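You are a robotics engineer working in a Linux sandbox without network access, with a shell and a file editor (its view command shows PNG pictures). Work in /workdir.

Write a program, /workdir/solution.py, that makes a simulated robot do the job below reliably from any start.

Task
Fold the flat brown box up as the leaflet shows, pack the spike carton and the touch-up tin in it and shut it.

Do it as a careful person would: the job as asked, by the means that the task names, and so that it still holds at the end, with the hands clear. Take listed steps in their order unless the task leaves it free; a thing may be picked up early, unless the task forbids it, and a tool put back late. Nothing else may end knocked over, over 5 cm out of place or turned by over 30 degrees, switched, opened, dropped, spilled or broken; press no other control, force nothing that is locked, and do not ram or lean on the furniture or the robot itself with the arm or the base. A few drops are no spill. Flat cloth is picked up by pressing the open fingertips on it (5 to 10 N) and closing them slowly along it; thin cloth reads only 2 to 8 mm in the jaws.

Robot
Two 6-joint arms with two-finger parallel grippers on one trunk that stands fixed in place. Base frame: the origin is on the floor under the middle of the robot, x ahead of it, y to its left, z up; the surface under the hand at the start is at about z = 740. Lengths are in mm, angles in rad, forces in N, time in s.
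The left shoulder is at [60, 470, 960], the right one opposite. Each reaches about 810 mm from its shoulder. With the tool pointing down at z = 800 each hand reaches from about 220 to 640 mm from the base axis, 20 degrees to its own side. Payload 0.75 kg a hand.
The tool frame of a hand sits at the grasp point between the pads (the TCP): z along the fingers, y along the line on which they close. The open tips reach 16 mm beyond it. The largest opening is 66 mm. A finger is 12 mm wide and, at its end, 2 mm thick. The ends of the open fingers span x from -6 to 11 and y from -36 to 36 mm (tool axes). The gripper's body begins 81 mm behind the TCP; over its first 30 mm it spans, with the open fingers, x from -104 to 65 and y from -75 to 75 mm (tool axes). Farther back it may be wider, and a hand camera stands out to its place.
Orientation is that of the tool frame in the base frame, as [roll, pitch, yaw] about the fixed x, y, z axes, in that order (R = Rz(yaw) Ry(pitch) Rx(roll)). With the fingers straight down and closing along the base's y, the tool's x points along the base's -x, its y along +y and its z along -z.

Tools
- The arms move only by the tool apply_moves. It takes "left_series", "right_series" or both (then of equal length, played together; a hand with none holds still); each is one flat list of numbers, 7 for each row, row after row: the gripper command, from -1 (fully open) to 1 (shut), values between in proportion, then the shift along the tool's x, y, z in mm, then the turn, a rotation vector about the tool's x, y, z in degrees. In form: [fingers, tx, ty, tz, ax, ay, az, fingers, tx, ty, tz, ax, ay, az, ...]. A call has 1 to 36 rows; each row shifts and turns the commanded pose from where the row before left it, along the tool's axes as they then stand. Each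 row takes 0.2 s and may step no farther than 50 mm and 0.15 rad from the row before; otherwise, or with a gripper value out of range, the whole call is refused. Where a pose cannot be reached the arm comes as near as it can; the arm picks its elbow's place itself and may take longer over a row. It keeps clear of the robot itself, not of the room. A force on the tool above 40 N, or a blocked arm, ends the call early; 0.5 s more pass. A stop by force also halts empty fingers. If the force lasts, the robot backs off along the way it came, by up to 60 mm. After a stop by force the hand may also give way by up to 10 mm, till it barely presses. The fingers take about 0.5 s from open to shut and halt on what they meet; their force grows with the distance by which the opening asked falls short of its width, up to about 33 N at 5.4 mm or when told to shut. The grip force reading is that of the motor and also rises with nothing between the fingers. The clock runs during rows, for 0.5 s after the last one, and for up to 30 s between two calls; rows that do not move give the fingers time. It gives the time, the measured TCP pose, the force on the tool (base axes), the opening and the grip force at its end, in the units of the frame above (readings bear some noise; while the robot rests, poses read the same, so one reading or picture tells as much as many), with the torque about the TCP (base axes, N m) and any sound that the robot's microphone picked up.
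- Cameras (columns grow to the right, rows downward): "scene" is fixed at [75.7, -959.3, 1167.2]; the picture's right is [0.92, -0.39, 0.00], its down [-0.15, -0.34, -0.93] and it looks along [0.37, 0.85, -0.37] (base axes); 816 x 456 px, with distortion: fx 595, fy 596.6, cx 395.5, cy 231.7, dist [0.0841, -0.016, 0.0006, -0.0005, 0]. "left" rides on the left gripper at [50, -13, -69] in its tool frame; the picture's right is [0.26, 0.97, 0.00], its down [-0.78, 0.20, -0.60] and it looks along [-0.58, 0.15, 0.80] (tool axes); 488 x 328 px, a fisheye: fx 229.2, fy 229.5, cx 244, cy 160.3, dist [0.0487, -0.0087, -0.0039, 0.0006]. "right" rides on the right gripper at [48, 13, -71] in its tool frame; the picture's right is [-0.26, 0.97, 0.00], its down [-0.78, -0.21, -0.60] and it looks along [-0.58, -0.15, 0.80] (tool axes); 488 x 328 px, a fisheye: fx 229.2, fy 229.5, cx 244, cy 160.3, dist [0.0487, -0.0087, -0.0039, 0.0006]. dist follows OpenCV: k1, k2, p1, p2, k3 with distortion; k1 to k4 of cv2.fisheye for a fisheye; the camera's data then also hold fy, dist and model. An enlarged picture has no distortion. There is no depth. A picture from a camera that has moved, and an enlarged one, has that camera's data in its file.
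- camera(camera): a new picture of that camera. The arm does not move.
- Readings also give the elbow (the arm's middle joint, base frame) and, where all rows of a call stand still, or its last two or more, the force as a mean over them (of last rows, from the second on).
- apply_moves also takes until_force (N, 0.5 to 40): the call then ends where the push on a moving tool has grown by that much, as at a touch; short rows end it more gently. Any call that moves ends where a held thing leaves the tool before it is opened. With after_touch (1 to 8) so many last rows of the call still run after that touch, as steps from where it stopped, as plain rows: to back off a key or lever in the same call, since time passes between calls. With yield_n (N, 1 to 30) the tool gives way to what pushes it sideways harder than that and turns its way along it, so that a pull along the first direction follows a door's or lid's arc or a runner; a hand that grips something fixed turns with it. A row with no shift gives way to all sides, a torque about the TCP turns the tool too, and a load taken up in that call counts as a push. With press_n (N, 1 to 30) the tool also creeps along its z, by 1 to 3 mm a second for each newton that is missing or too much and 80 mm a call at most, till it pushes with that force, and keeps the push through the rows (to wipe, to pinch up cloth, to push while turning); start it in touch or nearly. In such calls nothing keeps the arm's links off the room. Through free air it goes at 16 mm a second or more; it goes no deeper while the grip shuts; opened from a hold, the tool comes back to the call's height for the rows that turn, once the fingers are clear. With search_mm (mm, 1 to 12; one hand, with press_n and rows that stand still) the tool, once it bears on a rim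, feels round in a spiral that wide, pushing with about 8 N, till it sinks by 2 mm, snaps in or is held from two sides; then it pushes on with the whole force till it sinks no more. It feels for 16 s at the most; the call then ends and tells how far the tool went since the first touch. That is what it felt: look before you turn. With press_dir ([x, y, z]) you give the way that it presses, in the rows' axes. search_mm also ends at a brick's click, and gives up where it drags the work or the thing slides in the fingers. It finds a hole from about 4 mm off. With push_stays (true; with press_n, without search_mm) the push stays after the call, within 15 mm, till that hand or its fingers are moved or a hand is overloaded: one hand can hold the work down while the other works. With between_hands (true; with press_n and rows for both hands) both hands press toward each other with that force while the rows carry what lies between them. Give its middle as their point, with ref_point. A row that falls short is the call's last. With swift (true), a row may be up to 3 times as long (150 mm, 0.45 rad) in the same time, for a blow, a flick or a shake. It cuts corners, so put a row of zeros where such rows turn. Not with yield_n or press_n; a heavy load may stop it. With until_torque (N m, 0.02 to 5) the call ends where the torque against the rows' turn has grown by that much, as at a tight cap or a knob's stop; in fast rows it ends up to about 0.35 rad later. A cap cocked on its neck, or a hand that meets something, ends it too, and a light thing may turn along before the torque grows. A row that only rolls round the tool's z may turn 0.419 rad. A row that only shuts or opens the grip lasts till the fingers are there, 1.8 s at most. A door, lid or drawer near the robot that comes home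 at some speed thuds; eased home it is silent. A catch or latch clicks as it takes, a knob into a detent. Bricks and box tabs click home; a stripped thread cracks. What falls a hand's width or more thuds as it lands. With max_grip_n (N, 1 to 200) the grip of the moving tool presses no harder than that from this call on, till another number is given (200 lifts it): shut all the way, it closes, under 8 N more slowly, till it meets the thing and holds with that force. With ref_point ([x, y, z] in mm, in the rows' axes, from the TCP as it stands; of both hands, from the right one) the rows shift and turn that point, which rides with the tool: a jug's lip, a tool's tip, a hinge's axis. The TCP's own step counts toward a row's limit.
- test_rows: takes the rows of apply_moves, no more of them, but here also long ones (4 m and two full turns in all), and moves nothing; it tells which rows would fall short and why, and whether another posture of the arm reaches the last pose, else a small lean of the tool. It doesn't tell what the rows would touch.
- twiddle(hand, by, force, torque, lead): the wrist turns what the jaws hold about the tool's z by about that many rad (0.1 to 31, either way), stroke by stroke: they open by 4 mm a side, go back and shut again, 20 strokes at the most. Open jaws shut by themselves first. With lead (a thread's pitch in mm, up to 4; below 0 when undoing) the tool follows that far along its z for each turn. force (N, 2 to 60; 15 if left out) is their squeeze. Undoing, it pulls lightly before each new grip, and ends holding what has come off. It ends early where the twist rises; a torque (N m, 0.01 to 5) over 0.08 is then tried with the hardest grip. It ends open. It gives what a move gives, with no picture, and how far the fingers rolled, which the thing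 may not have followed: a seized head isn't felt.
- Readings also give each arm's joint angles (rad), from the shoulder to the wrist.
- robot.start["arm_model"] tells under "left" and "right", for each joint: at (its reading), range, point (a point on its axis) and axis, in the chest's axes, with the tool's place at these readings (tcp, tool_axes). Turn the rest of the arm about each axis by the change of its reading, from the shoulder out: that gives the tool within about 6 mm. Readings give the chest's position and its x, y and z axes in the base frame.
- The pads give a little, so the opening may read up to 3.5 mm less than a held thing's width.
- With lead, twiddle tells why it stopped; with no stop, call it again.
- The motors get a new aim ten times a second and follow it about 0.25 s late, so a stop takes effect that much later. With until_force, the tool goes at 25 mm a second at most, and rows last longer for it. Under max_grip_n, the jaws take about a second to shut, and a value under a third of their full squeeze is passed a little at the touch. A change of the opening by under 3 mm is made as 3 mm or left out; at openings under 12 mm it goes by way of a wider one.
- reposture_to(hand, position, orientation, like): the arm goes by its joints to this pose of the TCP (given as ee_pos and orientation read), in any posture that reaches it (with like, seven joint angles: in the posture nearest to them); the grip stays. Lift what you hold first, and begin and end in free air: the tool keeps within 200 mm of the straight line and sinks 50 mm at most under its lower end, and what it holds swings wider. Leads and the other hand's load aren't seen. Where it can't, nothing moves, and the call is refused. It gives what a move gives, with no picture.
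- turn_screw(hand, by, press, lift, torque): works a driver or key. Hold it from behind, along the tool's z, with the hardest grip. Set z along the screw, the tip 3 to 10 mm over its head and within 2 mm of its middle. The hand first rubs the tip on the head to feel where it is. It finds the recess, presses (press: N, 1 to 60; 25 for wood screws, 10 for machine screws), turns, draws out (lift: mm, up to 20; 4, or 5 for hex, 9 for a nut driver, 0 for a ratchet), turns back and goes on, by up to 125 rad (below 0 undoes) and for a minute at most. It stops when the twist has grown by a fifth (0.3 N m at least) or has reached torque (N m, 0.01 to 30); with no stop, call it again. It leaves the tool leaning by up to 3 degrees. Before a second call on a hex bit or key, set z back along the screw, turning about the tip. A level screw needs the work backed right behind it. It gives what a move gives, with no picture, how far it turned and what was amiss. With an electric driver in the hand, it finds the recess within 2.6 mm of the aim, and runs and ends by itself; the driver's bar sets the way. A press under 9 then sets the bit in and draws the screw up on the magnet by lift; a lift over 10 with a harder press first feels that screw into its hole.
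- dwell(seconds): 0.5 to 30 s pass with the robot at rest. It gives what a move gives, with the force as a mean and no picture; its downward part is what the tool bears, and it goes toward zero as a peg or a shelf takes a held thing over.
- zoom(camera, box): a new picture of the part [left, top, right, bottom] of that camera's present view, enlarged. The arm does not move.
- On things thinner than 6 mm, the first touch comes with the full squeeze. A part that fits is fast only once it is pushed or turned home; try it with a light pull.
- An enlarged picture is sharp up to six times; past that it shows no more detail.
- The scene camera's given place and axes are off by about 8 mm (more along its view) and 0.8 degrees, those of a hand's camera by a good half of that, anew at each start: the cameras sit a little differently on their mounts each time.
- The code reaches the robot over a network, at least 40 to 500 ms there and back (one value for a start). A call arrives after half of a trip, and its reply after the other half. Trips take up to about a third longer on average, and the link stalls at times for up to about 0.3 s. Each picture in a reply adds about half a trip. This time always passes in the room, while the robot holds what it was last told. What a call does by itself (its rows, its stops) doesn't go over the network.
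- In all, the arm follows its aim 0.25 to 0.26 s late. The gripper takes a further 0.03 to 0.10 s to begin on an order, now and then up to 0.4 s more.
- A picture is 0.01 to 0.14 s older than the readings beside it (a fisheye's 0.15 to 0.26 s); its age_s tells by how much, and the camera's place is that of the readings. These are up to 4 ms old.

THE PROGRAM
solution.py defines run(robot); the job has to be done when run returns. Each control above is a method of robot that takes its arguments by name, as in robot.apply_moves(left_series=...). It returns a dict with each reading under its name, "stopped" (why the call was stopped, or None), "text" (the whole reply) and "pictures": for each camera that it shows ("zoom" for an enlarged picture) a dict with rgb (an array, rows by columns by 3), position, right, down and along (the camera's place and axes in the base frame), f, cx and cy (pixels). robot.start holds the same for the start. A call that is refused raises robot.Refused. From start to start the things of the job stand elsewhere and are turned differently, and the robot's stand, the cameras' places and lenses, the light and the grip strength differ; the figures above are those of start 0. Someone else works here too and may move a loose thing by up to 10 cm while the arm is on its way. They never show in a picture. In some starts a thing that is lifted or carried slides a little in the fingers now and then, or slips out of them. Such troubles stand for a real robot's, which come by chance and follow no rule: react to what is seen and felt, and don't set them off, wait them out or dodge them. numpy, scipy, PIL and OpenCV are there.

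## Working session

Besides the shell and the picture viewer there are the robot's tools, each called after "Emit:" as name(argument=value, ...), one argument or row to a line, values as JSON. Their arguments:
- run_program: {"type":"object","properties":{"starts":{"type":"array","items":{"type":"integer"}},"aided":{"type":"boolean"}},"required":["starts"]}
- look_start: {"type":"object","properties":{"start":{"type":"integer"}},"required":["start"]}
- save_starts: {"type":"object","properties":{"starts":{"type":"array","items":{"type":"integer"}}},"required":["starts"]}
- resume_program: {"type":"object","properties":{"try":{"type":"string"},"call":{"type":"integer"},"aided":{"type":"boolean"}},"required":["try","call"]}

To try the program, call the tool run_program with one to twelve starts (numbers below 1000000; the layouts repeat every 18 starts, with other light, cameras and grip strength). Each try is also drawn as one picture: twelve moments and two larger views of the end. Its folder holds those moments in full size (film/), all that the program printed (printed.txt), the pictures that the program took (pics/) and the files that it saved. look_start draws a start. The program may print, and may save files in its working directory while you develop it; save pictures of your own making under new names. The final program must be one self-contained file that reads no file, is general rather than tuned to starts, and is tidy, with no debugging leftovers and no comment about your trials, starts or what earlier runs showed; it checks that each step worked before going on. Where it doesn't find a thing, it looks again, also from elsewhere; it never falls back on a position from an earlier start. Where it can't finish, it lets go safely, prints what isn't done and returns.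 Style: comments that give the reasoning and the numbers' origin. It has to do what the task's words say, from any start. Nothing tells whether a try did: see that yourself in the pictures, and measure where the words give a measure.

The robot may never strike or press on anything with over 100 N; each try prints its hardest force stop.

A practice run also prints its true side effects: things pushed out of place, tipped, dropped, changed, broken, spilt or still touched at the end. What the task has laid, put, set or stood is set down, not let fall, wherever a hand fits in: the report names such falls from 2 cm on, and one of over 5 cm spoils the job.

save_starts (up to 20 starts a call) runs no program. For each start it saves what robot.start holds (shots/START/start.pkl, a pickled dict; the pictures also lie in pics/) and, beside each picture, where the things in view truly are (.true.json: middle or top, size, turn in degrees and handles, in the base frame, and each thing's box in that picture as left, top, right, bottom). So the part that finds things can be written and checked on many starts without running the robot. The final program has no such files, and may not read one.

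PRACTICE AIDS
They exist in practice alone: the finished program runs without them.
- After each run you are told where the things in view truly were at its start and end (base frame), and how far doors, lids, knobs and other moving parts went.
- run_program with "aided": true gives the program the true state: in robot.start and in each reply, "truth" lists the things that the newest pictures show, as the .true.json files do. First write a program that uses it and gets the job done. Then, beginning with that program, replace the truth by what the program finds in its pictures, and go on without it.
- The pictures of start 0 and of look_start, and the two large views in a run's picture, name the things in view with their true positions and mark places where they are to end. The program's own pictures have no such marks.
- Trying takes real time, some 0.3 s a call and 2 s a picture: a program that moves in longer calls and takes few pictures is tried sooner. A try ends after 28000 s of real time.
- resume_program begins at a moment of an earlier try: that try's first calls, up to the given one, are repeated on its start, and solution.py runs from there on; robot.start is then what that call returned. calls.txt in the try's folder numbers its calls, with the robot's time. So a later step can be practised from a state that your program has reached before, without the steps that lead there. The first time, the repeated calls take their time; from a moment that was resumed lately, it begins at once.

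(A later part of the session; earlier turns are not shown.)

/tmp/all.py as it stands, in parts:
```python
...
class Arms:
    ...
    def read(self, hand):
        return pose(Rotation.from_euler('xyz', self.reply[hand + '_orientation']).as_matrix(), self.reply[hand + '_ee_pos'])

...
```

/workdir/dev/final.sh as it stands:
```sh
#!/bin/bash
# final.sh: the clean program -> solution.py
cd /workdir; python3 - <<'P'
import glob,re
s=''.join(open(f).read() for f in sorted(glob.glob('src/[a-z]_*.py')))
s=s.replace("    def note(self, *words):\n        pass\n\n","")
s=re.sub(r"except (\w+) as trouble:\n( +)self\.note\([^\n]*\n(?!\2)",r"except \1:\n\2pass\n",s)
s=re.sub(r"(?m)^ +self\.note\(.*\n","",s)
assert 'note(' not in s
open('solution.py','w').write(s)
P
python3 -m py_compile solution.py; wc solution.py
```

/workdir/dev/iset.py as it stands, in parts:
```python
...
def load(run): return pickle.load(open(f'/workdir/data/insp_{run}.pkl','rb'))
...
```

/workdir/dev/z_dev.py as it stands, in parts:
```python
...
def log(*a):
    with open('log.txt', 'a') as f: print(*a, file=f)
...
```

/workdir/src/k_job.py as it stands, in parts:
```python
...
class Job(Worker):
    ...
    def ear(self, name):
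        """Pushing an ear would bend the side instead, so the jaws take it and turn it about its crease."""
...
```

```bash
cd /workdir; sed -n '/^def plan_ear/,/^def /p' src/f_plan.py src/i_plan2.py | head -40; cat > /tmp/ea.py <<'P'
import pickle,glob,re
import numpy as np
rows=[]
for d in sorted(glob.glob('runs/089_*')+glob.glob('runs/092_*')+glob.glob('runs/098_*')+glob.glob('runs/087_*')):
    try: txt=open(d+'/log.txt').read(); rec={e['n']:e for e in pickle.load(open(d+'/rec.pkl','rb'))}
    except Exception: continue
    for m in re.finditer(r'==== (front ear[+-]) .*?(?=\n\d+ ====|\Z)',txt,re.S):
        g=re.search(r'\n(\d+) grip',m[0]); o=re.search(r'\n(\d+) over (\w)(\S+) w(\d+) f(\S+)',m[0]); l=re.findall(r'\n(\d+) look all',m[0])
        if not(g and o and l): continue
        name=m[1]; sd='side'+name[-1]
        n=max(k for k in rec if k<=int(l[-1]))
        A=lambda n:rec[n]['angles']
        rows.append((d[5:].replace('start',''),name,o[2],'grip %.0f/%.0f'%(A(int(g[1]))[name],A(int(g[1]))[sd]),'peak %.1f/%.1f'%(A(int(o[1]))[name],A(int(o[1]))[sd]),'rest %.1f/%.1f'%(A(n)[name],A(n)[sd]),o[3],o[5]))
for r in rows[:34]: print(*r)
P
python3 /tmp/ea.py
```

```text
def plan_ear(B, angles, things, name):
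    sx, sy = (1 if name.endswith('+') else -1), (1 if name.startswith('back') else -1)

    def grip(angle, inward, flip):
        """The jaws around the ear, 34 mm from its crease and 24 mm up, with the ear at this angle."""
        c, s = cs(angle)
        middle = [sx * (HALF_W - inward - 34 * s), sy * (EAR_AT + 34 * c), 24]
        c, s = cs(max(angle, -6))
        return tip_pose(middle, -UP, [flip * sx * c, flip * sy * s, 0])

    options = [(0, [(grip(angle, 0, flip), 20) for angle in (-27, 30, 65, 100, 141)], partial(grip, flip=flip)) for flip in (1, -1)]
    spots = [(0, (-sx * 25, -sy * 40, CARD)), (1, (0, -sy * 55, CARD)), (2, (-sx * 25, -sy * 60, CARD))]
    return pair(B, options, lambda _: spots, card(angles, skip=[name]), things)


def side_grip(sx, y, tilt, flip):
087_54 front ear+ L grip -4/90 peak 141.0/91.9 rest 81.8/91.1 (68,-52,25)(6,0,1) (4,-12,6)
087_54 front ear- L grip -5/89 peak 138.3/87.1 rest 80.0/88.7 (-59,-52,22)(3,0,-2) (4,-5,-2)
087_55 front ear- R grip -3/91 peak 140.0/91.9 rest 81.5/91.5 (-66,-52,23)(-4,0,-1) (-7,-10,8)
087_55 front ear+ R grip -6/89 peak 137.4/85.7 rest 79.8/86.7 (62,-57,20)(0,-5,-4) (-2,-3,0)
087_58 front ear- R grip -3/91 peak 139.7/91.0 rest 81.0/90.5 (-65,-52,23)(-3,0,-1) (-5,-7,5)
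087_58 front ear+ R grip -7/89 peak 136.9/87.0 rest 79.3/87.6 (62,-56,21)(0,-4,-3) (-6,-9,1)
087_59 front ear+ L grip -4/89 peak 137.4/88.5 rest 79.5/87.6 (65,-55,21)(3,-3,-3) (2,-5,3)
087_59 front ear- L grip -6/90 peak 139.0/91.3 rest 80.5/90.3 (-61,-51,22)(1,1,-2) (2,-3,2)
087_60 front ear- R grip -7/90 peak 138.6/91.3 rest 80.5/90.2 (-63,-54,23)(-1,-2,-1) (-5,-8,4)
087_60 front ear+ R grip -6/89 peak 137.1/86.0 rest 79.5/86.9 (62,-58,21)(0,-6,-3) (-5,-8,0)
087_62 front ear- R grip -2/90 peak 140.0/90.5 rest 81.5/89.6 (-64,-52,23)(-2,0,-1) (-4,-7,3)
087_62 front ear+ R grip -5/90 peak 139.7/91.5 rest 81.0/90.8 (61,-51,21)(-1,1,-3) (-4,-4,-1)
087_64 front ear- R grip -3/91 peak 139.8/90.9 rest 81.4/89.9 (-64,-52,22)(-2,0,-2) (-5,-6,2)
087_64 front ear+ R grip -7/90 peak 138.1/88.4 rest 80.3/88.2 (64,-56,21)(2,-4,-3) (-7,-7,1)
087_65 front ear- R grip -4/90 peak 138.9/91.1 rest 80.6/91.9 (-65,-53,23)(-3,-1,-1) (-9,-9,8)
087_65 front ear+ R grip -6/89 peak 136.7/85.6 rest 79.0/86.8 (63,-58,22)(1,-6,-2) (-7,-9,0)
087_67 front ear+ L grip -3/90 peak 141.3/91.1 rest 82.3/91.1 (65,-48,23)(3,4,-1) (2,-2,1)
087_67 front ear- L grip -6/90 peak 138.3/89.0 rest 80.5/89.0 (-62,-54,22)(0,-2,-2) (7,-9,1)
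087_68 front ear+ L grip -6/89 peak 140.0/91.8 rest 81.4/91.3 (64,-50,25)(2,1,1) (6,-12,7)
087_68 front ear- L grip -5/90 peak 138.0/89.2 rest 80.1/89.3 (-60,-52,22)(3,0,-2) (5,-6,-1)
087_70 front ear- R grip -3/91 peak 138.4/90.2 rest 80.2/90.1 (-65,-53,22)(-3,-1,-2) (-6,-7,4)
087_70 front ear+ R grip -6/90 peak 137.7/85.7 rest 79.7/86.5 (63,-58,19)(1,-7,-5) (-7,-9,1)
087_71 front ear+ L grip -3/90 peak 140.0/91.1 rest 81.0/90.9 (66,-53,23)(4,-1,-1) (6,-10,5)
087_71 front ear- L grip -7/89 peak 137.4/87.6 rest 79.4/87.9 (-62,-56,21)(1,-4,-3) (5,-7,0)
089_74 front ear- R grip -3/91 peak 139.8/90.8 rest 81.3/90.0 (-65,-52,23)(-2,0,-1) (-5,-7,3)
089_74 front ear+ R grip -6/89 peak 136.4/85.6 rest 79.1/86.7 (63,-60,21)(1,-8,-3) (-7,-9,-1)
089_75 front ear+ L grip -6/91 peak 138.9/90.1 rest 80.6/89.7 (62,-52,22)(0,0,-2) (3,-6,0)
089_75 front ear- L grip -7/89 peak 137.9/87.0 rest 79.8/86.7 (-63,-57,21)(-1,-5,-3) (4,-7,-1)
089_79 front ear+ L grip -4/90 peak 139.1/89.7 rest 80.7/90.3 (67,-52,23)(5,0,-1) (5,-8,3)
089_79 front ear- L grip -6/90 peak 138.1/90.2 rest 80.1/90.1 (-59,-52,21)(3,0,-3) (5,-7,1)
089_80 front ear- R grip -2/90 peak 139.6/90.8 rest 81.1/89.9 (-66,-54,23)(-3,-3,-1) (-5,-7,6)
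089_80 front ear+ R grip -6/90 peak 137.5/88.0 rest 79.6/88.3 (64,-58,21)(1,-6,-3) (-4,-8,1)
089_81 front ear+ L grip -6/89 peak 140.3/91.6 rest 81.5/90.5 (64,-53,22)(1,-1,-2) (2,-5,2)
089_81 front ear- L grip -5/90 peak 138.1/88.3 rest 80.1/89.2 (-58,-52,21)(4,0,-3) (5,-6,-2)
```

```bash
cd /workdir; dev/final.sh; python3 dev/unused.py; grep -nE "^\s*pass$|open\(|pickle|truth|/workdir" solution.py; grep -nE "(#|\"\"\").*\b(run|runs|starts?|trials?|earlier|practice|test|tested|tuned)\b" solution.py; diff dev/final_v1.py solution.py | grep -c '^[<>]'; cp solution.py dev/final_v2.py
```

```text
  1998  15145 110298 solution.py
plan_prise {'angles'}
plan_lock {'angles'}
longest 147 11
[]
703:    # The fingertip starts from the bench beyond the panel's edge.
30
```

Emit:
run_program(
  starts=[1020,1021,1022,1023,1024,1025,1030,1031,1032,1033,1034,1035],
  aided=false,
)

```text
start 1020: the program ran to its end; ended at 1235 s after 539 calls; force stops 0; side effects: none; picture: runs/100_start1020/film.png
truly, at the start (base frame, mm): flat brown box middle [441.0, -44.0, 742.0], turned -161.0 degrees; spike carton middle [459.0, 231.0, 750.0], turned -81.0 degrees; flat brown box inside top [442.0, -45.0, 743.0], turned -161.0 degrees; touch-up tin middle [345.0, 231.0, 750.0], turned 29.0 degrees; flat brown box inner wall middle [386.0, 114.0, 742.0], turned to 0.0 degrees (shut 90.0, open 0.0); flat brown box right side middle [334.0, -81.0, 742.0], turned to -0.0 degrees (shut 90.0, open 0.0); flat brown box wall top middle [395.0, 87.0, 742.0], turned to -0.0 degrees (shut 90.0, open 0.0); flat brown box right front ear middle [299.0, 20.0, 742.0], turned to -0.0 degrees (shut 90.0, open 0.0); flat brown box front wall middle [405.0, 58.0, 742.0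], turned to 0.0 degrees (shut 90.0, open 0.0); flat brown box left front ear middle [512.0, 95.0, 742.0], turned to -0.0 degrees (shut 90.0, open 0.0); flat brown box right back ear middle [370.0, -183.0, 742.0], turned to -0.0 degrees (shut 90.0, open 0.0); flat brown box back wall middle [477.0, -146.0, 742.0], turned to -0.1 degrees (shut 90.0, open 0.0); flat brown box right lid wing middle [416.0, -280.0, 741.0], turned to -0.0 degrees (shut 90.0, open 0.0); flat brown box left side middle [548.0, -6.0, 742.0], turned to -0.0 degrees (shut 90.0, open 0.0); flat brown box lid middle [511.0, -243.0, 741.0], turned to 0.1 degrees (shut 90.0, open 0.0); flat brown box left back ear middle [583.0, -108.0, 742.0], turned to -0.0 degrees (shut 90.0, open 0.0)
truly, at the end (base frame, mm): flat brown box middle [403.0, 15.0, 741.0], turned -179.0 degrees; blue spike middle [501.0, -505.0, 785.0], turned -90.0 degrees; blue spike middle [551.0, -505.0, 785.0], turned -90.0 degrees; flat brown box wall top middle [401.0, 93.0, 795.0], turned to 90.3 degrees (shut 90.0, open 0.0); flat brown box front wall middle [401.0, 97.0, 768.0], turned to 89.5 degrees (shut 90.0, open 0.0); flat brown box right front ear middle [344.0, 92.0, 768.0], turned to 89.6 degrees (shut 90.0, open 0.0); flat brown box inner wall middle [401.0, 89.0, 768.0], turned to 88.9 degrees (shut 90.0, open 0.0); blue spike middle [603.0, -505.0, 785.0], turned -90.0 degrees; drilled block middle [578.0, -505.0, 760.0], turned -90.0 degrees; flat brown box back wall middle [404.0, -68.0, 768.0], turned to 87.8 degrees (shut 90.0, open 0.0); blue spike middle [657.0, -505.0, 785.0], turned -90.0 degrees; flat brown box lid middle [403.0, 8.0, 791.0], turned to 94.6 degrees (shut 90.0, open 0.0); flat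 brown box right side middle [316.0, 13.0, 768.0], turned to 89.7 degrees (shut 90.0, open 0.0); flat brown box right lid wing middle [324.0, 9.0, 771.0], turned to 98.2 degrees (shut 90.0, open 0.0); flat brown box left side middle [489.0, 16.0, 768.0], turned to 89.7 degrees (shut 90.0, open 0.0)
truly, parts that move: flat brown box inner wall turns from 90 (shut) to 0 (open) degrees: 0 at the start, 0 to 109.2 on the way, 88.9 at the end; flat brown box right side turns from 90 (shut) to 0 (open) degrees: -0 at the start, -0 to 160.7 on the way, 89.7 at the end; flat brown box wall top turns from 90 (shut) to 0 (open) degrees: -0 at the start, -0.1 to 98.6 on the way, 90.3 at the end; flat brown box right front ear turns from 90 (shut) to 0 (open) degrees: -0 at the start, -77.3 to 139.7 on the way, 89.6 at the end; flat brown box front wall turns from 90 (shut) to 0 (open) degrees: 0 at the start, -0.1 to 90.8 on the way, 89.5 at the end; flat brown box left front ear turns from 90 (shut) to 0 (open) degrees: -0 at the start, -78.7 to 137.8 on the way, 89.6 at the end; flat brown box right back ear turns from 90 (shut) to 0 (open) degrees: -0 at the start, -77.2 to 138.5 on the way, 89.5 at the end; flat brown box back wall turns from 90 (shut) to 0 (open) degrees: -0.1 at the start, -1.6 to 90.5 on the way, 87.8 at the end
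The box is packed and shut.

start 1021: the program ran to its end; ended at 1206 s after 624 calls; force stops 0; side effects: none; picture: runs/100_start1021/film.png
truly, at the start (base frame, mm): flat brown box middle [497.0, -245.0, 742.0], turned 162.0 degrees; spike carton middle [501.0, 64.0, 750.0], turned -11.0 degrees; flat brown box inside top [496.0, -247.0, 743.0], turned 162.0 degrees; touch-up tin middle [382.0, 119.0, 750.0], turned 70.0 degrees; flat brown box right front ear middle [423.0, -107.0, 742.0], turned to -0.0 degrees (shut 90.0, open 0.0); flat brown box right side middle [389.0, -210.0, 742.0], turned to -0.0 degrees (shut 90.0, open 0.0); flat brown box right back ear middle [356.0, -312.0, 742.0], turned to -0.0 degrees (shut 90.0, open 0.0); flat brown box inner wall middle [549.0, -86.0, 742.0], turned to 0.0 degrees (shut 90.0, open 0.0); flat brown box back wall middle [463.0, -348.0, 742.0], turned to -0.1 degrees (shut 90.0, open 0.0); flat brown box wall top middle [540.0, -114.0, 742.0], turned to -0.0 degrees (shut 90.0, open 0.0); flat brown box right lid wing middle [332.0, -417.0, 741.0], turned to -0.0 degrees (shut 90.0, open 0.0); flat brown box front wall middle [531.0, -142.0, 742.0], turned to 0.0 degrees (shut 90.0, open 0.0); flat brown box lid middle [431.0, -446.0, 741.0], turned to 0.1 degrees (shut 90.0, open 0.0); flat brown box left side middle [604.0, -280.0, 742.0], turned to -0.0 degrees (shut 90.0, open 0.0); flat brown box left back ear middle [571.0, -383.0, 742.0], turned to -0.0 degrees (shut 90.0, open 0.0); flat brown box left lid wing middle [527.0, -481.0, 741.0], turned to -0.0 degrees (shut 90.0, open 0.0)
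truly, at the end (base frame, mm): flat brown box middle [403.0, 10.0, 741.0], turned -180.0 degrees; flat brown box wall top middle [403.0, 89.0, 795.0], turned to 87.7 degrees (shut 90.0, open 0.0); flat brown box front wall middle [403.0, 92.0, 768.0], turned to 89.5 degrees (shut 90.0, open 0.0); flat brown box right front ear middle [346.0, 88.0, 768.0], turned to 89.6 degrees (shut 90.0, open 0.0); flat brown box inner wall middle [403.0, 85.0, 769.0], turned to 91.5 degrees (shut 90.0, open 0.0); flat brown box back wall middle [404.0, -73.0, 768.0], turned to 87.8 degrees (shut 90.0, open 0.0); flat brown box lid middle [403.0, 3.0, 792.0], turned to 94.4 degrees (shut 90.0, open 0.0); blue spike middle [601.0, -605.0, 785.0], turned -90.0 degrees; flat brown box right side middle [317.0, 10.0, 768.0], turned to 89.7 degrees (shut 90.0, open 0.0); flat brown box right lid wing middle [324.0, 5.0, 771.0], turned to 98.2 degrees (shut 90.0, open 0.0); flat brown box left side middle [490.0, 11.0, 768.0], turned to 89.7 degrees (shut 90.0, open 0.0); blue spike middle [651.0, -605.0, 785.0], turned -90.0 degrees; drilled block middle [678.0, -605.0, 760.0], turned -90.0 degrees; blue spike middle [703.0, -605.0, 785.0], turned -90.0 degrees
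truly, parts that move: flat brown box right front ear turns from 90 (shut) to 0 (open) degrees: -0 at the start, -77.9 to 140.1 on the way, 89.6 at the end; flat brown box right side turns from 90 (shut) to 0 (open) degrees: -0 at the start, -0 to 160.9 on the way, 89.7 at the end; flat brown box right back ear turns from 90 (shut) to 0 (open) degrees: -0 at the start, -77.8 to 140.3 on the way, 89.5 at the end; flat brown box inner wall turns from 90 (shut) to 0 (open) degrees: 0 at the start, -7.9 to 109.5 on the way, 91.5 at the end; flat brown box back wall turns from 90 (shut) to 0 (open) degrees: -0.1 at the start, -1.4 to 90.5 on the way, 87.8 at the end; flat brown box wall top turns from 90 (shut) to 0 (open) degrees: -0 at the start, -8.6 to 98.7 on the way, 87.7 at the end; flat brown box right lid wing turns from 90 (shut) to 0 (open) degrees: -0 at the start, -0 to 172 on the way, 98.2 at the end; flat brown box front wall turns from 90 (shut) to 0 (open) degrees: 0 at the start, -13.6 to 91.6 on the way, 89.5 at the end
Once more, front bent: it did not come out right
The box is packed and shut.

start 1022: the program ran to its end; ended at 1445 s after 704 calls; force stops 1, the hardest at 40 N; side effects: none; picture: runs/100_start1022/film.png
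truly, at the start (base frame, mm): flat brown box middle [419.0, -67.0, 742.0], turned 175.0 degrees; spike carton middle [605.0, 207.0, 750.0], turned 147.0 degrees; flat brown box inside top [418.0, -69.0, 743.0], turned 175.0 degrees; touch-up tin middle [420.0, 229.0, 750.0], turned -140.0 degrees; flat brown box right side middle [306.0, -57.0, 742.0], turned to -0.0 degrees (shut 90.0, open 0.0); flat brown box right back ear middle [297.0, -164.0, 742.0], turned to -0.0 degrees (shut 90.0, open 0.0); flat brown box right front ear middle [315.0, 50.0, 742.0], turned to -0.0 degrees (shut 90.0, open 0.0); flat brown box back wall middle [409.0, -175.0, 742.0], turned to -0.1 degrees (shut 90.0, open 0.0); flat brown box inner wall middle [433.0, 100.0, 742.0], turned to 0.0 degrees (shut 90.0, open 0.0); flat brown box front wall middle [428.0, 41.0, 742.0], turned to 0.0 degrees (shut 90.0, open 0.0); flat brown box right lid wing middle [298.0, -272.0, 741.0], turned to -0.0 degrees (shut 90.0, open 0.0); flat brown box wall top middle [431.0, 71.0, 742.0], turned to -0.0 degrees (shut 90.0, open 0.0); flat brown box lid middle [400.0, -277.0, 741.0], turned to 0.1 degrees (shut 90.0, open 0.0); flat brown box left side middle [531.0, -77.0, 742.0], turned to -0.0 degrees (shut 90.0, open 0.0); flat brown box left back ear middle [522.0, -184.0, 742.0], turned to -0.0 degrees (shut 90.0, open 0.0); flat brown box left front ear middle [541.0, 30.0, 742.0], turned to -0.0 degrees (shut 90.0, open 0.0)
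truly, at the end (base frame, mm): flat brown box middle [403.0, 24.0, 741.0], turned -178.0 degrees; blue spike middle [551.0, -455.0, 785.0], turned -90.0 degrees; flat brown box wall top middle [401.0, 103.0, 795.0], turned to 86.6 degrees (shut 90.0, open 0.0); blue spike middle [601.0, -455.0, 785.0], turned -90.0 degrees; flat brown box front wall middle [401.0, 106.0, 768.0], turned to 89.5 degrees (shut 90.0, open 0.0); flat brown box right front ear middle [344.0, 101.0, 768.0], turned to 89.6 degrees (shut 90.0, open 0.0); flat brown box inner wall middle [401.0, 99.0, 769.0], turned to 92.6 degrees (shut 90.0, open 0.0); drilled block middle [628.0, -455.0, 760.0], turned -90.0 degrees; blue spike middle [653.0, -455.0, 785.0], turned -90.0 degrees; flat brown box back wall middle [406.0, -58.0, 768.0], turned to 87.8 degrees (shut 90.0, open 0.0); flat brown box lid middle [404.0, 17.0, 791.0], turned to 94.7 degrees (shut 90.0, open 0.0); flat brown box right side middle [317.0, 22.0, 768.0], turned to 89.7 degrees (shut 90.0, open 0.0); flat brown box right lid wing middle [324.0, 18.0, 771.0], turned to 97.7 degrees (shut 90.0, open 0.0); blue spike middle [707.0, -455.0, 785.0], turned -90.0 degrees; flat brown box left side middle [490.0, 27.0, 768.0], turned to 89.7 degrees (shut 90.0, open 0.0)
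truly, parts that move: flat brown box right side turns from 90 (shut) to 0 (open) degrees: -0 at the start, -0 to 160.7 on the way, 89.7 at the end; flat brown box right back ear turns from 90 (shut) to 0 (open) degrees: -0 at the start, -77.1 to 141.2 on the way, 89.5 at the end; flat brown box right front ear turns from 90 (shut) to 0 (open) degrees: -0 at the start, -77.2 to 140.6 on the way, 89.6 at the end; flat brown box back wall turns from 90 (shut) to 0 (open) degrees: -0.1 at the start, -1.6 to 90.5 on the way, 87.8 at the end; flat brown box inner wall turns from 90 (shut) to 0 (open) degrees: 0 at the start, 0 to 109.8 on the way, 92.6 at the end; flat brown box front wall turns from 90 (shut) to 0 (open) degrees: 0 at the start, 0 to 91.8 on the way, 89.5 at the end; flat brown box right lid wing turns from 90 (shut) to 0 (open) degrees: -0 at the start, -0 to 172 on the way, 97.7 at the end; flat brown box wall top turns from 90 (shut) to 0 (open) degrees: -0 at the start, -0.1 to 97.5 on the way, 86.6 at the end
Once more, near side: stopped in row 3 (left hand): the force on the tool passed its limit at 40 N (the readings are from after the stop); the commanded pose is now the measured one
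Once more, wing+: out of reach
Once more, wing+: out of reach
Once more, wing+: out of reach
Once more, wing+: out of reach
The box is packed and shut.

start 1023: the program ran to its end; ended at 1176 s after 607 calls; force stops 0; side effects: none; picture: runs/100_start1023/film.png
truly, at the start (base frame, mm): flat brown box middle [475.0, -125.0, 742.0], turned 137.0 degrees; spike carton middle [363.0, 159.0, 750.0], turned 54.0 degrees; flat brown box inside top [474.0, -126.0, 743.0], turned 137.0 degrees; touch-up tin middle [296.0, -12.0, 750.0], turned -54.0 degrees; flat brown box back wall middle [401.0, -204.0, 742.0], turned to -0.1 degrees (shut 90.0, open 0.0); flat brown box lid middle [331.0, -280.0, 741.0], turned to 0.1 degrees (shut 90.0, open 0.0); flat brown box right back ear middle [319.0, -127.0, 742.0], turned to -0.0 degrees (shut 90.0, open 0.0); flat brown box right lid wing middle [254.0, -212.0, 741.0], turned to -0.0 degrees (shut 90.0, open 0.0); flat brown box left lid wing middle [404.0, -352.0, 741.0], turned to -0.0 degrees (shut 90.0, open 0.0); flat brown box right front ear middle [465.0, 31.0, 742.0], turned to -0.0 degrees (shut 90.0, open 0.0); flat brown box left back ear middle [484.0, -281.0, 742.0], turned to -0.0 degrees (shut 90.0, open 0.0); flat brown box right side middle [392.0, -48.0, 742.0], turned to -0.0 degrees (shut 90.0, open 0.0); flat brown box lid flap middle [264.0, -352.0, 741.0], turned to -0.0 degrees (shut 90.0, open 0.0); flat brown box left side middle [558.0, -202.0, 742.0], turned to -0.0 degrees (shut 90.0, open 0.0); flat brown box front wall middle [548.0, -46.0, 742.0], turned to 0.0 degrees (shut 90.0, open 0.0); flat brown box wall top middle [569.0, -24.0, 742.0], turned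 to -0.0 degrees (shut 90.0, open 0.0)
truly, at the end (base frame, mm): flat brown box middle [409.0, 17.0, 741.0], turned -179.0 degrees; flat brown box wall top middle [408.0, 95.0, 795.0], turned to 89.6 degrees (shut 90.0, open 0.0); flat brown box front wall middle [408.0, 99.0, 768.0], turned to 89.5 degrees (shut 90.0, open 0.0); flat brown box right front ear middle [351.0, 95.0, 768.0], turned to 89.6 degrees (shut 90.0, open 0.0); flat brown box inner wall middle [408.0, 92.0, 768.0], turned to 89.6 degrees (shut 90.0, open 0.0); blue spike middle [551.0, -555.0, 785.0], turned -90.0 degrees; flat brown box back wall middle [410.0, -66.0, 768.0], turned to 87.8 degrees (shut 90.0, open 0.0); blue spike middle [601.0, -555.0, 785.0], turned -90.0 degrees; flat brown box lid middle [409.0, 10.0, 791.0], turned to 94.7 degrees (shut 90.0, open 0.0); flat brown box right side middle [322.0, 16.0, 768.0], turned to 89.7 degrees (shut 90.0, open 0.0); flat brown box right lid wing middle [330.0, 12.0, 771.0], turned to 97.5 degrees (shut 90.0, open 0.0); drilled block middle [628.0, -555.0, 760.0], turned -90.0 degrees; blue spike middle [653.0, -555.0, 785.0], turned -90.0 degrees; flat brown box left side middle [496.0, 18.0, 768.0], turned to 89.7 degrees (shut 90.0, open 0.0); blue spike middle [707.0, -555.0, 785.0], turned -90.0 degrees; leaflet middle [788.0, -204.0, 873.0], turned -94.0 degrees
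truly, parts that move: flat brown box back wall turns from 90 (shut) to 0 (open) degrees: -0.1 at the start, -1.6 to 90.5 on the way, 87.8 at the end; flat brown box lid turns from 90 (shut) to 0 (open) degrees: 0.1 at the start, -1.1 to 94.7 on the way, 94.7 at the end; flat brown box right back ear turns from 90 (shut) to 0 (open) degrees: -0 at the start, -78 to 141.6 on the way, 89.5 at the end; flat brown box right lid wing turns from 90 (shut) to 0 (open) degrees: -0 at the start, -0 to 172 on the way, 97.5 at the end; flat brown box left lid wing turns from 90 (shut) to 0 (open) degrees: -0 at the start, -0 to 172 on the way, 98.3 at the end; flat brown box right front ear turns from 90 (shut) to 0 (open) degrees: -0 at the start, -78.1 to 139 on the way, 89.6 at the end; flat brown box left back ear turns from 90 (shut) to 0 (open) degrees: -0 at the start, -78.8 to 138.4 on the way, 89.5 at the end; flat brown box right side turns from 90 (shut) to 0 (open) degrees: -0 at the start, -0 to 160.9 on the way, 89.7 at the end
Once more, near side: it did not come out right
The box is packed and shut.

start 1024: the program ran to its end; ended at 1128 s after 549 calls; force stops 0; side effects: none; picture: runs/100_start1024/film.png
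truly, at the start (base frame, mm): flat brown box middle [546.0, -244.0, 741.0], turned 30.0 degrees; spike carton middle [340.0, 25.0, 753.0], turned -114.0 degrees; flat brown box inside top [545.0, -242.0, 743.0], turned 30.0 degrees; touch-up tin middle [454.0, 131.0, 750.0], turned -137.0 degrees; flat brown box lid flap middle [392.0, 25.0, 741.0], turned to -0.0 degrees (shut 90.0, open 0.0); flat brown box lid middle [441.0, -60.0, 742.0], turned to 0.0 degrees (shut 90.0, open 0.0); flat brown box left lid wing middle [351.0, -108.0, 742.0], turned to 0.0 degrees (shut 90.0, open 0.0); flat brown box right lid wing middle [528.0, -6.0, 742.0], turned to 0.0 degrees (shut 90.0, open 0.0); flat brown box left side middle [448.0, -300.0, 741.0], turned to 0.0 degrees (shut 90.0, open 0.0); flat brown box left back ear middle [395.0, -206.0, 741.0], turned to 0.0 degrees (shut 90.0, open 0.0); flat brown box back wall middle [492.0, -150.0, 741.0], turned to -0.0 degrees (shut 90.0, open 0.0); flat brown box left front ear middle [502.0, -393.0, 742.0], turned to 0.0 degrees (shut 90.0, open 0.0); flat brown box right back ear middle [591.0, -94.0, 741.0], turned to 0.0 degrees (shut 90.0, open 0.0); flat brown box front wall middle [600.0, -338.0, 741.0], turned to -0.0 degrees (shut 90.0, open 0.0); flat brown box wall top middle [615.0, -363.0, 741.0], turned to 0.0 degrees (shut 90.0, open 0.0); blue spike middle [551.0, -555.0, 785.0], turned -90.0 degrees
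truly, at the end (base frame, mm): flat brown box middle [411.0, -24.0, 741.0], turned -1.0 degrees; flat brown box wall top middle [410.0, -102.0, 794.0], turned to 90.7 degrees (shut 90.0, open 0.0); flat brown box front wall middle [410.0, -106.0, 768.0], turned to 89.5 degrees (shut 90.0, open 0.0); flat brown box inner wall middle [410.0, -98.0, 768.0], turned to 88.5 degrees (shut 90.0, open 0.0); blue spike middle [551.0, -555.0, 785.0], turned -90.0 degrees; flat brown box back wall middle [413.0, 59.0, 768.0], turned to 87.8 degrees (shut 90.0, open 0.0); flat brown box left back ear middle [355.0, 56.0, 768.0], turned to 89.5 degrees (shut 90.0, open 0.0); blue spike middle [601.0, -555.0, 785.0], turned -90.0 degrees; flat brown box lid middle [411.0, -17.0, 791.0], turned to 94.6 degrees (shut 90.0, open 0.0); flat brown box left side middle [325.0, -22.0, 768.0], turned to 89.7 degrees (shut 90.0, open 0.0); flat brown box left lid wing middle [332.0, -18.0, 771.0], turned to 98.0 degrees (shut 90.0, open 0.0); flat brown box right side middle [498.0, -25.0, 768.0], turned to 89.7 degrees (shut 90.0, open 0.0); drilled block middle [628.0, -555.0, 760.0], turned -90.0 degrees; blue spike middle [653.0, -555.0, 785.0], turned -90.0 degrees; blue spike middle [707.0, -555.0, 785.0], turned -90.0 degrees
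truly, parts that move: flat brown box lid flap turns from 90 (shut) to 0 (open) degrees: -0 at the start, -0 to 120.6 on the way, 85.2 at the end; flat brown box lid turns from 90 (shut) to 0 (open) degrees: 0 at the start, -1.1 to 94.7 on the way, 94.6 at the end; flat brown box left lid wing turns from 90 (shut) to 0 (open) degrees: 0 at the start, 0 to 172 on the way, 98 at the end; flat brown box right lid wing turns from 90 (shut) to 0 (open) degrees: 0 at the start, 0 to 172 on the way, 99 at the end; flat brown box left side turns from 90 (shut) to 0 (open) degrees: 0 at the start, 0 to 160.6 on the way, 89.7 at the end; flat brown box left back ear turns from 90 (shut) to 0 (open) degrees: 0 at the start, -76.6 to 141.2 on the way, 89.5 at the end; flat brown box back wall turns from 90 (shut) to 0 (open) degrees: -0 at the start, -1.6 to 90.5 on the way, 87.8 at the end; flat brown box left front ear turns from 90 (shut) to 0 (open) degrees: 0 at the start, -76.6 to 137.3 on the way, 89.6 at the end
The box is packed and shut.

start 1025: the program ran to its end; ended at 1536 s after 729 calls; force stops 0; side effects: none; picture: runs/100_start1025/film.png
truly, at the start (base frame, mm): flat brown box middle [482.0, -186.0, 742.0], turned 169.0 degrees; spike carton middle [564.0, 74.0, 750.0], turned 19.0 degrees; flat brown box inside top [481.0, -188.0, 743.0], turned 169.0 degrees; touch-up tin middle [375.0, 83.0, 750.0], turned 42.0 degrees; flat brown box right side middle [371.0, -165.0, 742.0], turned to -0.0 degrees (shut 90.0, open 0.0); flat brown box right back ear middle [350.0, -270.0, 742.0], turned to -0.0 degrees (shut 90.0, open 0.0); flat brown box right front ear middle [391.0, -59.0, 742.0], turned to -0.0 degrees (shut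 90.0, open 0.0); flat brown box back wall middle [461.0, -292.0, 742.0], turned to -0.1 degrees (shut 90.0, open 0.0); flat brown box front wall middle [502.0, -80.0, 742.0], turned to 0.0 degrees (shut 90.0, open 0.0); flat brown box inner wall middle [514.0, -22.0, 742.0], turned to 0.0 degrees (shut 90.0, open 0.0); flat brown box right lid wing middle [340.0, -377.0, 741.0], turned to -0.0 degrees (shut 90.0, open 0.0); flat brown box wall top middle [508.0, -50.0, 742.0], turned to -0.0 degrees (shut 90.0, open 0.0); flat brown box lid middle [442.0, -393.0, 741.0], turned to 0.1 degrees (shut 90.0, open 0.0); flat brown box left side middle [593.0, -208.0, 742.0], turned to -0.0 degrees (shut 90.0, open 0.0); flat brown box left back ear middle [572.0, -313.0, 742.0], turned to -0.0 degrees (shut 90.0, open 0.0); flat brown box left front ear middle [613.0, -102.0, 742.0], turned to -0.0 degrees (shut 90.0, open 0.0)
truly, at the end (base frame, mm): flat brown box middle [402.0, 20.0, 741.0], turned -180.0 degrees; spike carton middle [642.0, 47.0, 750.0], turned 20.0 degrees; flat brown box inside top [402.0, 19.0, 743.0], turned -180.0 degrees; touch-up tin middle [228.0, 149.0, 750.0], turned 47.0 degrees; flat brown box lid flap middle [403.0, -235.0, 872.0], turned to 64.0 degrees (shut 90.0, open 0.0); flat brown box right lid wing middle [324.0, -164.0, 829.0], turned to 99.2 degrees (shut 90.0, open 0.0); flat brown box wall top middle [402.0, 99.0, 794.0], turned to 90.9 degrees (shut 90.0, open 0.0); flat brown box lid middle [403.0, -171.0, 810.0], turned to -1.2 degrees (shut 90.0, open 0.0); flat brown box front wall middle [402.0, 102.0, 768.0], turned to 89.5 degrees (shut 90.0, open 0.0); flat brown box right front ear middle [344.0, 98.0, 768.0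], turned to 89.6 degrees (shut 90.0, open 0.0); flat brown box left lid wing middle [482.0, -163.0, 829.0], turned to 99.6 degrees (shut 90.0, open 0.0); flat brown box inner wall middle [402.0, 95.0, 768.0], turned to 88.4 degrees (shut 90.0, open 0.0); flat brown box right side middle [315.0, 20.0, 768.0], turned to 89.4 degrees (shut 90.0, open 0.0); flat brown box left side middle [489.0, 21.0, 768.0], turned to 89.3 degrees (shut 90.0, open 0.0); flat brown box back wall middle [403.0, -84.0, 756.0], turned to 32.6 degrees (shut 90.0, open 0.0); flat brown box right back ear middle [345.0, -61.0, 768.0], turned to 84.7 degrees (shut 90.0, open 0.0)
truly, parts that move: flat brown box right side turns from 90 (shut) to 0 (open) degrees: -0 at the start, -0 to 160.9 on the way, 89.4 at the end; flat brown box right back ear turns from 90 (shut) to 0 (open) degrees: -0 at the start, -78 to 141 on the way, 84.7 at the end; flat brown box right front ear turns from 90 (shut) to 0 (open) degrees: -0 at the start, -78 to 140 on the way, 89.6 at the end; flat brown box back wall turns from 90 (shut) to 0 (open) degrees: -0.1 at the start, -1.4 to 87.9 on the way, 32.6 at the end; flat brown box front wall turns from 90 (shut) to 0 (open) degrees: 0 at the start, -0.1 to 90.6 on the way, 89.5 at the end; flat brown box inner wall turns from 90 (shut) to 0 (open) degrees: 0 at the start, 0 to 109.3 on the way, 88.4 at the end; flat brown box right lid wing turns from 90 (shut) to 0 (open) degrees: -0 at the start, -0 to 172 on the way, 99.2 at the end; flat brown box wall top turns from 90 (shut) to 0 (open) degrees: -0 at the start, -0.1 to 98.3 on the way, 90.9 at the end
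Once more, near side: the spike carton is not where it was
Once more, spike carton: out of reach
Once more, spike carton: out of reach
Once more, spike carton: out of reach
Once more, spike carton: out of reach
Once more, spike carton: out of reach
Once more, spike carton: out of reach
Once more, spike carton: out of reach
Stopped: out of reach. Not done: spike carton, touch-up tin, lid shut

start 1030: the program ran to its end; ended at 1073 s after 527 calls; force stops 0; side effects: kit box left dust is still touched; kit box does not stay where it was left; picture: runs/100_start1030/film.png
truly, at the start (base frame, mm): flat brown box middle [428.0, -48.0, 741.0], turned 39.0 degrees; spike carton middle [624.0, 221.0, 750.0], turned 93.0 degrees; flat brown box inside top [427.0, -47.0, 743.0], turned 39.0 degrees; touch-up tin middle [354.0, 295.0, 750.0], turned -46.0 degrees; flat brown box left side middle [340.0, -119.0, 741.0], turned to -0.0 degrees (shut 90.0, open 0.0); flat brown box left back ear middle [273.0, -35.0, 741.0], turned to 0.0 degrees (shut 90.0, open 0.0); flat brown box back wall middle [360.0, 36.0, 741.0], turned to -0.0 degrees (shut 90.0, open 0.0); flat brown box left front ear middle [407.0, -203.0, 741.0], turned to -0.0 degrees (shut 90.0, open 0.0); flat brown box front wall middle [496.0, -133.0, 741.0], turned to -0.0 degrees (shut 90.0, open 0.0); flat brown box right lid wing middle [374.0, 183.0, 741.0], turned to 0.0 degrees (shut 90.0, open 0.0); flat brown box left lid wing middle [214.0, 55.0, 741.0], turned to 0.0 degrees (shut 90.0, open 0.0); flat brown box lid middle [296.0, 116.0, 741.0], turned to 0.0 degrees (shut 90.0, open 0.0); flat brown box right side middle [516.0, 23.0, 741.0], turned to -0.0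 degrees (shut 90.0, open 0.0); flat brown box wall top middle [515.0, -156.0, 741.0], turned to -0.0 degrees (shut 90.0, open 0.0); flat brown box right back ear middle [449.0, 106.0, 741.0], turned to 0.0 degrees (shut 90.0, open 0.0); flat brown box inner wall middle [533.0, -179.0, 741.0], turned to -0.0 degrees (shut 90.0, open 0.0)
truly, at the end (base frame, mm): flat brown box middle [345.0, 205.0, 1012.0], turned 149.0 degrees; spike carton middle [388.0, 0.0, 750.0], turned 89.0 degrees; flat brown box inside top [345.0, 207.0, 1013.0], turned 149.0 degrees; touch-up tin middle [264.0, 330.0, 750.0], turned -46.0 degrees; flat brown box left back ear middle [333.0, 238.0, 1109.0], turned to 85.4 degrees (shut 90.0, open 0.0); flat brown box back wall middle [282.0, 255.0, 1077.0], turned to 39.1 degrees (shut 90.0, open 0.0); flat brown box right back ear middle [271.0, 275.0, 1019.0], turned to 85.3 degrees (shut 90.0, open 0.0); flat brown box left side middle [405.0, 200.0, 1081.0], turned to 89.3 degrees (shut 90.0, open 0.0); flat brown box lid middle [257.0, 340.0, 1130.0], turned to 0.2 degrees (shut 90.0, open 0.0); flat brown box wall top middle [425.0, 224.0, 965.0], turned to 90.5 degrees (shut 90.0, open 0.0); flat brown box right side middle [311.0, 256.0, 946.0], turned to 89.2 degrees (shut 90.0, open 0.0); flat brown box inner wall middle [410.0, 203.0, 966.0], turned to 88.7 degrees (shut 90.0, open 0.0); flat brown box front wall middle [415.0, 200.0, 962.0], turned to 89.5 degrees (shut 90.0, open 0.0); flat brown box left front ear middle [444.0, 183.0, 1009.0], turned to 89.6 degrees (shut 90.0, open 0.0); flat brown box right front ear middle [382.0, 220.0, 919.0], turned to 89.6 degrees (shut 90.0, open 0.0); blue spike middle [501.0,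 -405.0, 785.0], turned -90.0 degrees
truly, parts that move: flat brown box left side turns from 90 (shut) to 0 (open) degrees: -0 at the start, -0 to 160.6 on the way, 89.3 at the end; flat brown box left back ear turns from 90 (shut) to 0 (open) degrees: 0 at the start, -76.6 to 141.3 on the way, 85.4 at the end; flat brown box back wall turns from 90 (shut) to 0 (open) degrees: -0 at the start, -1.4 to 87.6 on the way, 39.1 at the end; flat brown box left front ear turns from 90 (shut) to 0 (open) degrees: -0 at the start, -76.7 to 139.9 on the way, 89.6 at the end; flat brown box front wall turns from 90 (shut) to 0 (open) degrees: -0 at the start, -0.1 to 90.7 on the way, 89.5 at the end; flat brown box right lid wing turns from 90 (shut) to 0 (open) degrees: 0 at the start, 0 to 172 on the way, 99.2 at the end; flat brown box left lid wing turns from 90 (shut) to 0 (open) degrees: 0 at the start, 0 to 172 on the way, 91 at the end; flat brown box lid turns from 90 (shut) to 0 (open) degrees: 0 at the start, -1 to 1.8 on the way, 0.2 at the end
Stopped: the box is not to be seen. Not done: spike carton, touch-up tin, lid shut

start 1031: the program ran to its end; ended at 1200 s after 533 calls; force stops 0; side effects: none; picture: runs/100_start1031/film.png
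truly, at the start (base frame, mm): flat brown box middle [474.0, -116.0, 742.0], turned -177.0 degrees; spike carton middle [405.0, 150.0, 750.0], turned -43.0 degrees; flat brown box inside top [474.0, -118.0, 743.0], turned -177.0 degrees; touch-up tin middle [600.0, 105.0, 750.0], turned -175.0 degrees; flat brown box right back ear middle [366.0, -229.0, 742.0], turned to -0.0 degrees (shut 90.0, open 0.0); flat brown box right side middle [361.0, -122.0, 742.0], turned to -0.0 degrees (shut 90.0, open 0.0); flat brown box back wall middle [479.0, -224.0, 742.0], turned to -0.1 degrees (shut 90.0, open 0.0); flat brown box right lid wing middle [382.0, -335.0, 741.0], turned to -0.0 degrees (shut 90.0, open 0.0); flat brown box inner wall middle [466.0, 51.0, 742.0], turned to 0.0 degrees (shut 90.0, open 0.0); flat brown box lid middle [484.0, -327.0, 741.0], turned to 0.1 degrees (shut 90.0, open 0.0); flat brown box wall top middle [467.0, 22.0, 742.0], turned to -0.0 degrees (shut 90.0, open 0.0); flat brown box right front ear middle [356.0, -14.0, 742.0], turned to -0.0 degrees (shut 90.0, open 0.0); flat brown box front wall middle [469.0, -8.0, 742.0], turned to 0.0 degrees (shut 90.0, open 0.0); flat brown box left back ear middle [592.0, -218.0, 742.0], turned to -0.0 degrees (shut 90.0, open 0.0); flat brown box left side middle [587.0, -111.0, 742.0], turned to -0.0 degrees (shut 90.0, open 0.0); flat brown box left lid wing middle [587.0, -326.0, 741.0], turned to -0.0 degrees (shut 90.0, open 0.0)
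truly, at the end (base frame, mm): flat brown box middle [405.0, 22.0, 741.0], turned -179.0 degrees; blue spike middle [501.0, -505.0, 785.0], turned -90.0 degrees; blue spike middle [551.0, -505.0, 785.0], turned -90.0 degrees; flat brown box wall top middle [403.0, 101.0, 794.0], turned to 90.6 degrees (shut 90.0, open 0.0); flat brown box front wall middle [403.0, 104.0, 768.0], turned to 89.5 degrees (shut 90.0, open 0.0); flat brown box right front ear middle [346.0, 99.0, 768.0], turned to 89.6 degrees (shut 90.0, open 0.0); flat brown box inner wall middle [403.0, 97.0, 768.0], turned to 88.7 degrees (shut 90.0, open 0.0); flat brown box lid flap middle [403.0, 93.0, 766.0], turned to 85.1 degrees (shut 90.0, open 0.0); blue spike middle [603.0, -505.0, 785.0], turned -90.0 degrees; drilled block middle [578.0, -505.0, 760.0], turned -90.0 degrees; flat brown box back wall middle [407.0, -60.0, 768.0], turned to 87.8 degrees (shut 90.0, open 0.0); blue spike middle [657.0, -505.0, 785.0], turned -90.0 degrees; flat brown box lid middle [405.0, 15.0, 791.0], turned to 94.6 degrees (shut 90.0, open 0.0); flat brown box right side middle [319.0, 20.0, 768.0], turned to 89.7 degrees (shut 90.0, open 0.0); flat brown box right lid wing middle [326.0, 16.0, 771.0], turned to 98.6 degrees (shut 90.0, open 0.0); flat brown box left side middle [492.0, 24.0, 768.0], turned to 89.7 degrees (shut 90.0, open 0.0)
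truly, parts that move: flat brown box right back ear turns from 90 (shut) to 0 (open) degrees: -0 at the start, -77.4 to 141.1 on the way, 89.5 at the end; flat brown box right side turns from 90 (shut) to 0 (open) degrees: -0 at the start, -0 to 160.8 on the way, 89.7 at the end; flat brown box back wall turns from 90 (shut) to 0 (open) degrees: -0.1 at the start, -1.3 to 90.5 on the way, 87.8 at the end; flat brown box right lid wing turns from 90 (shut) to 0 (open) degrees: -0 at the start, -0 to 172 on the way, 98.6 at the end; flat brown box inner wall turns from 90 (shut) to 0 (open) degrees: 0 at the start, 0 to 109.7 on the way, 88.7 at the end; flat brown box lid turns from 90 (shut) to 0 (open) degrees: 0.1 at the start, -1.2 to 94.7 on the way, 94.6 at the end; flat brown box wall top turns from 90 (shut) to 0 (open) degrees: -0 at the start, -0.1 to 98.6 on the way, 90.6 at the end; flat brown box right front ear turns from 90 (shut) to 0 (open) degrees: -0 at the start, -77.4 to 137.9 on the way, 89.6 at the end
The box is packed and shut.

start 1032: the program ran to its end; ended at 1065 s after 521 calls; force stops 0; side effects: none; picture: runs/100_start1032/film.png
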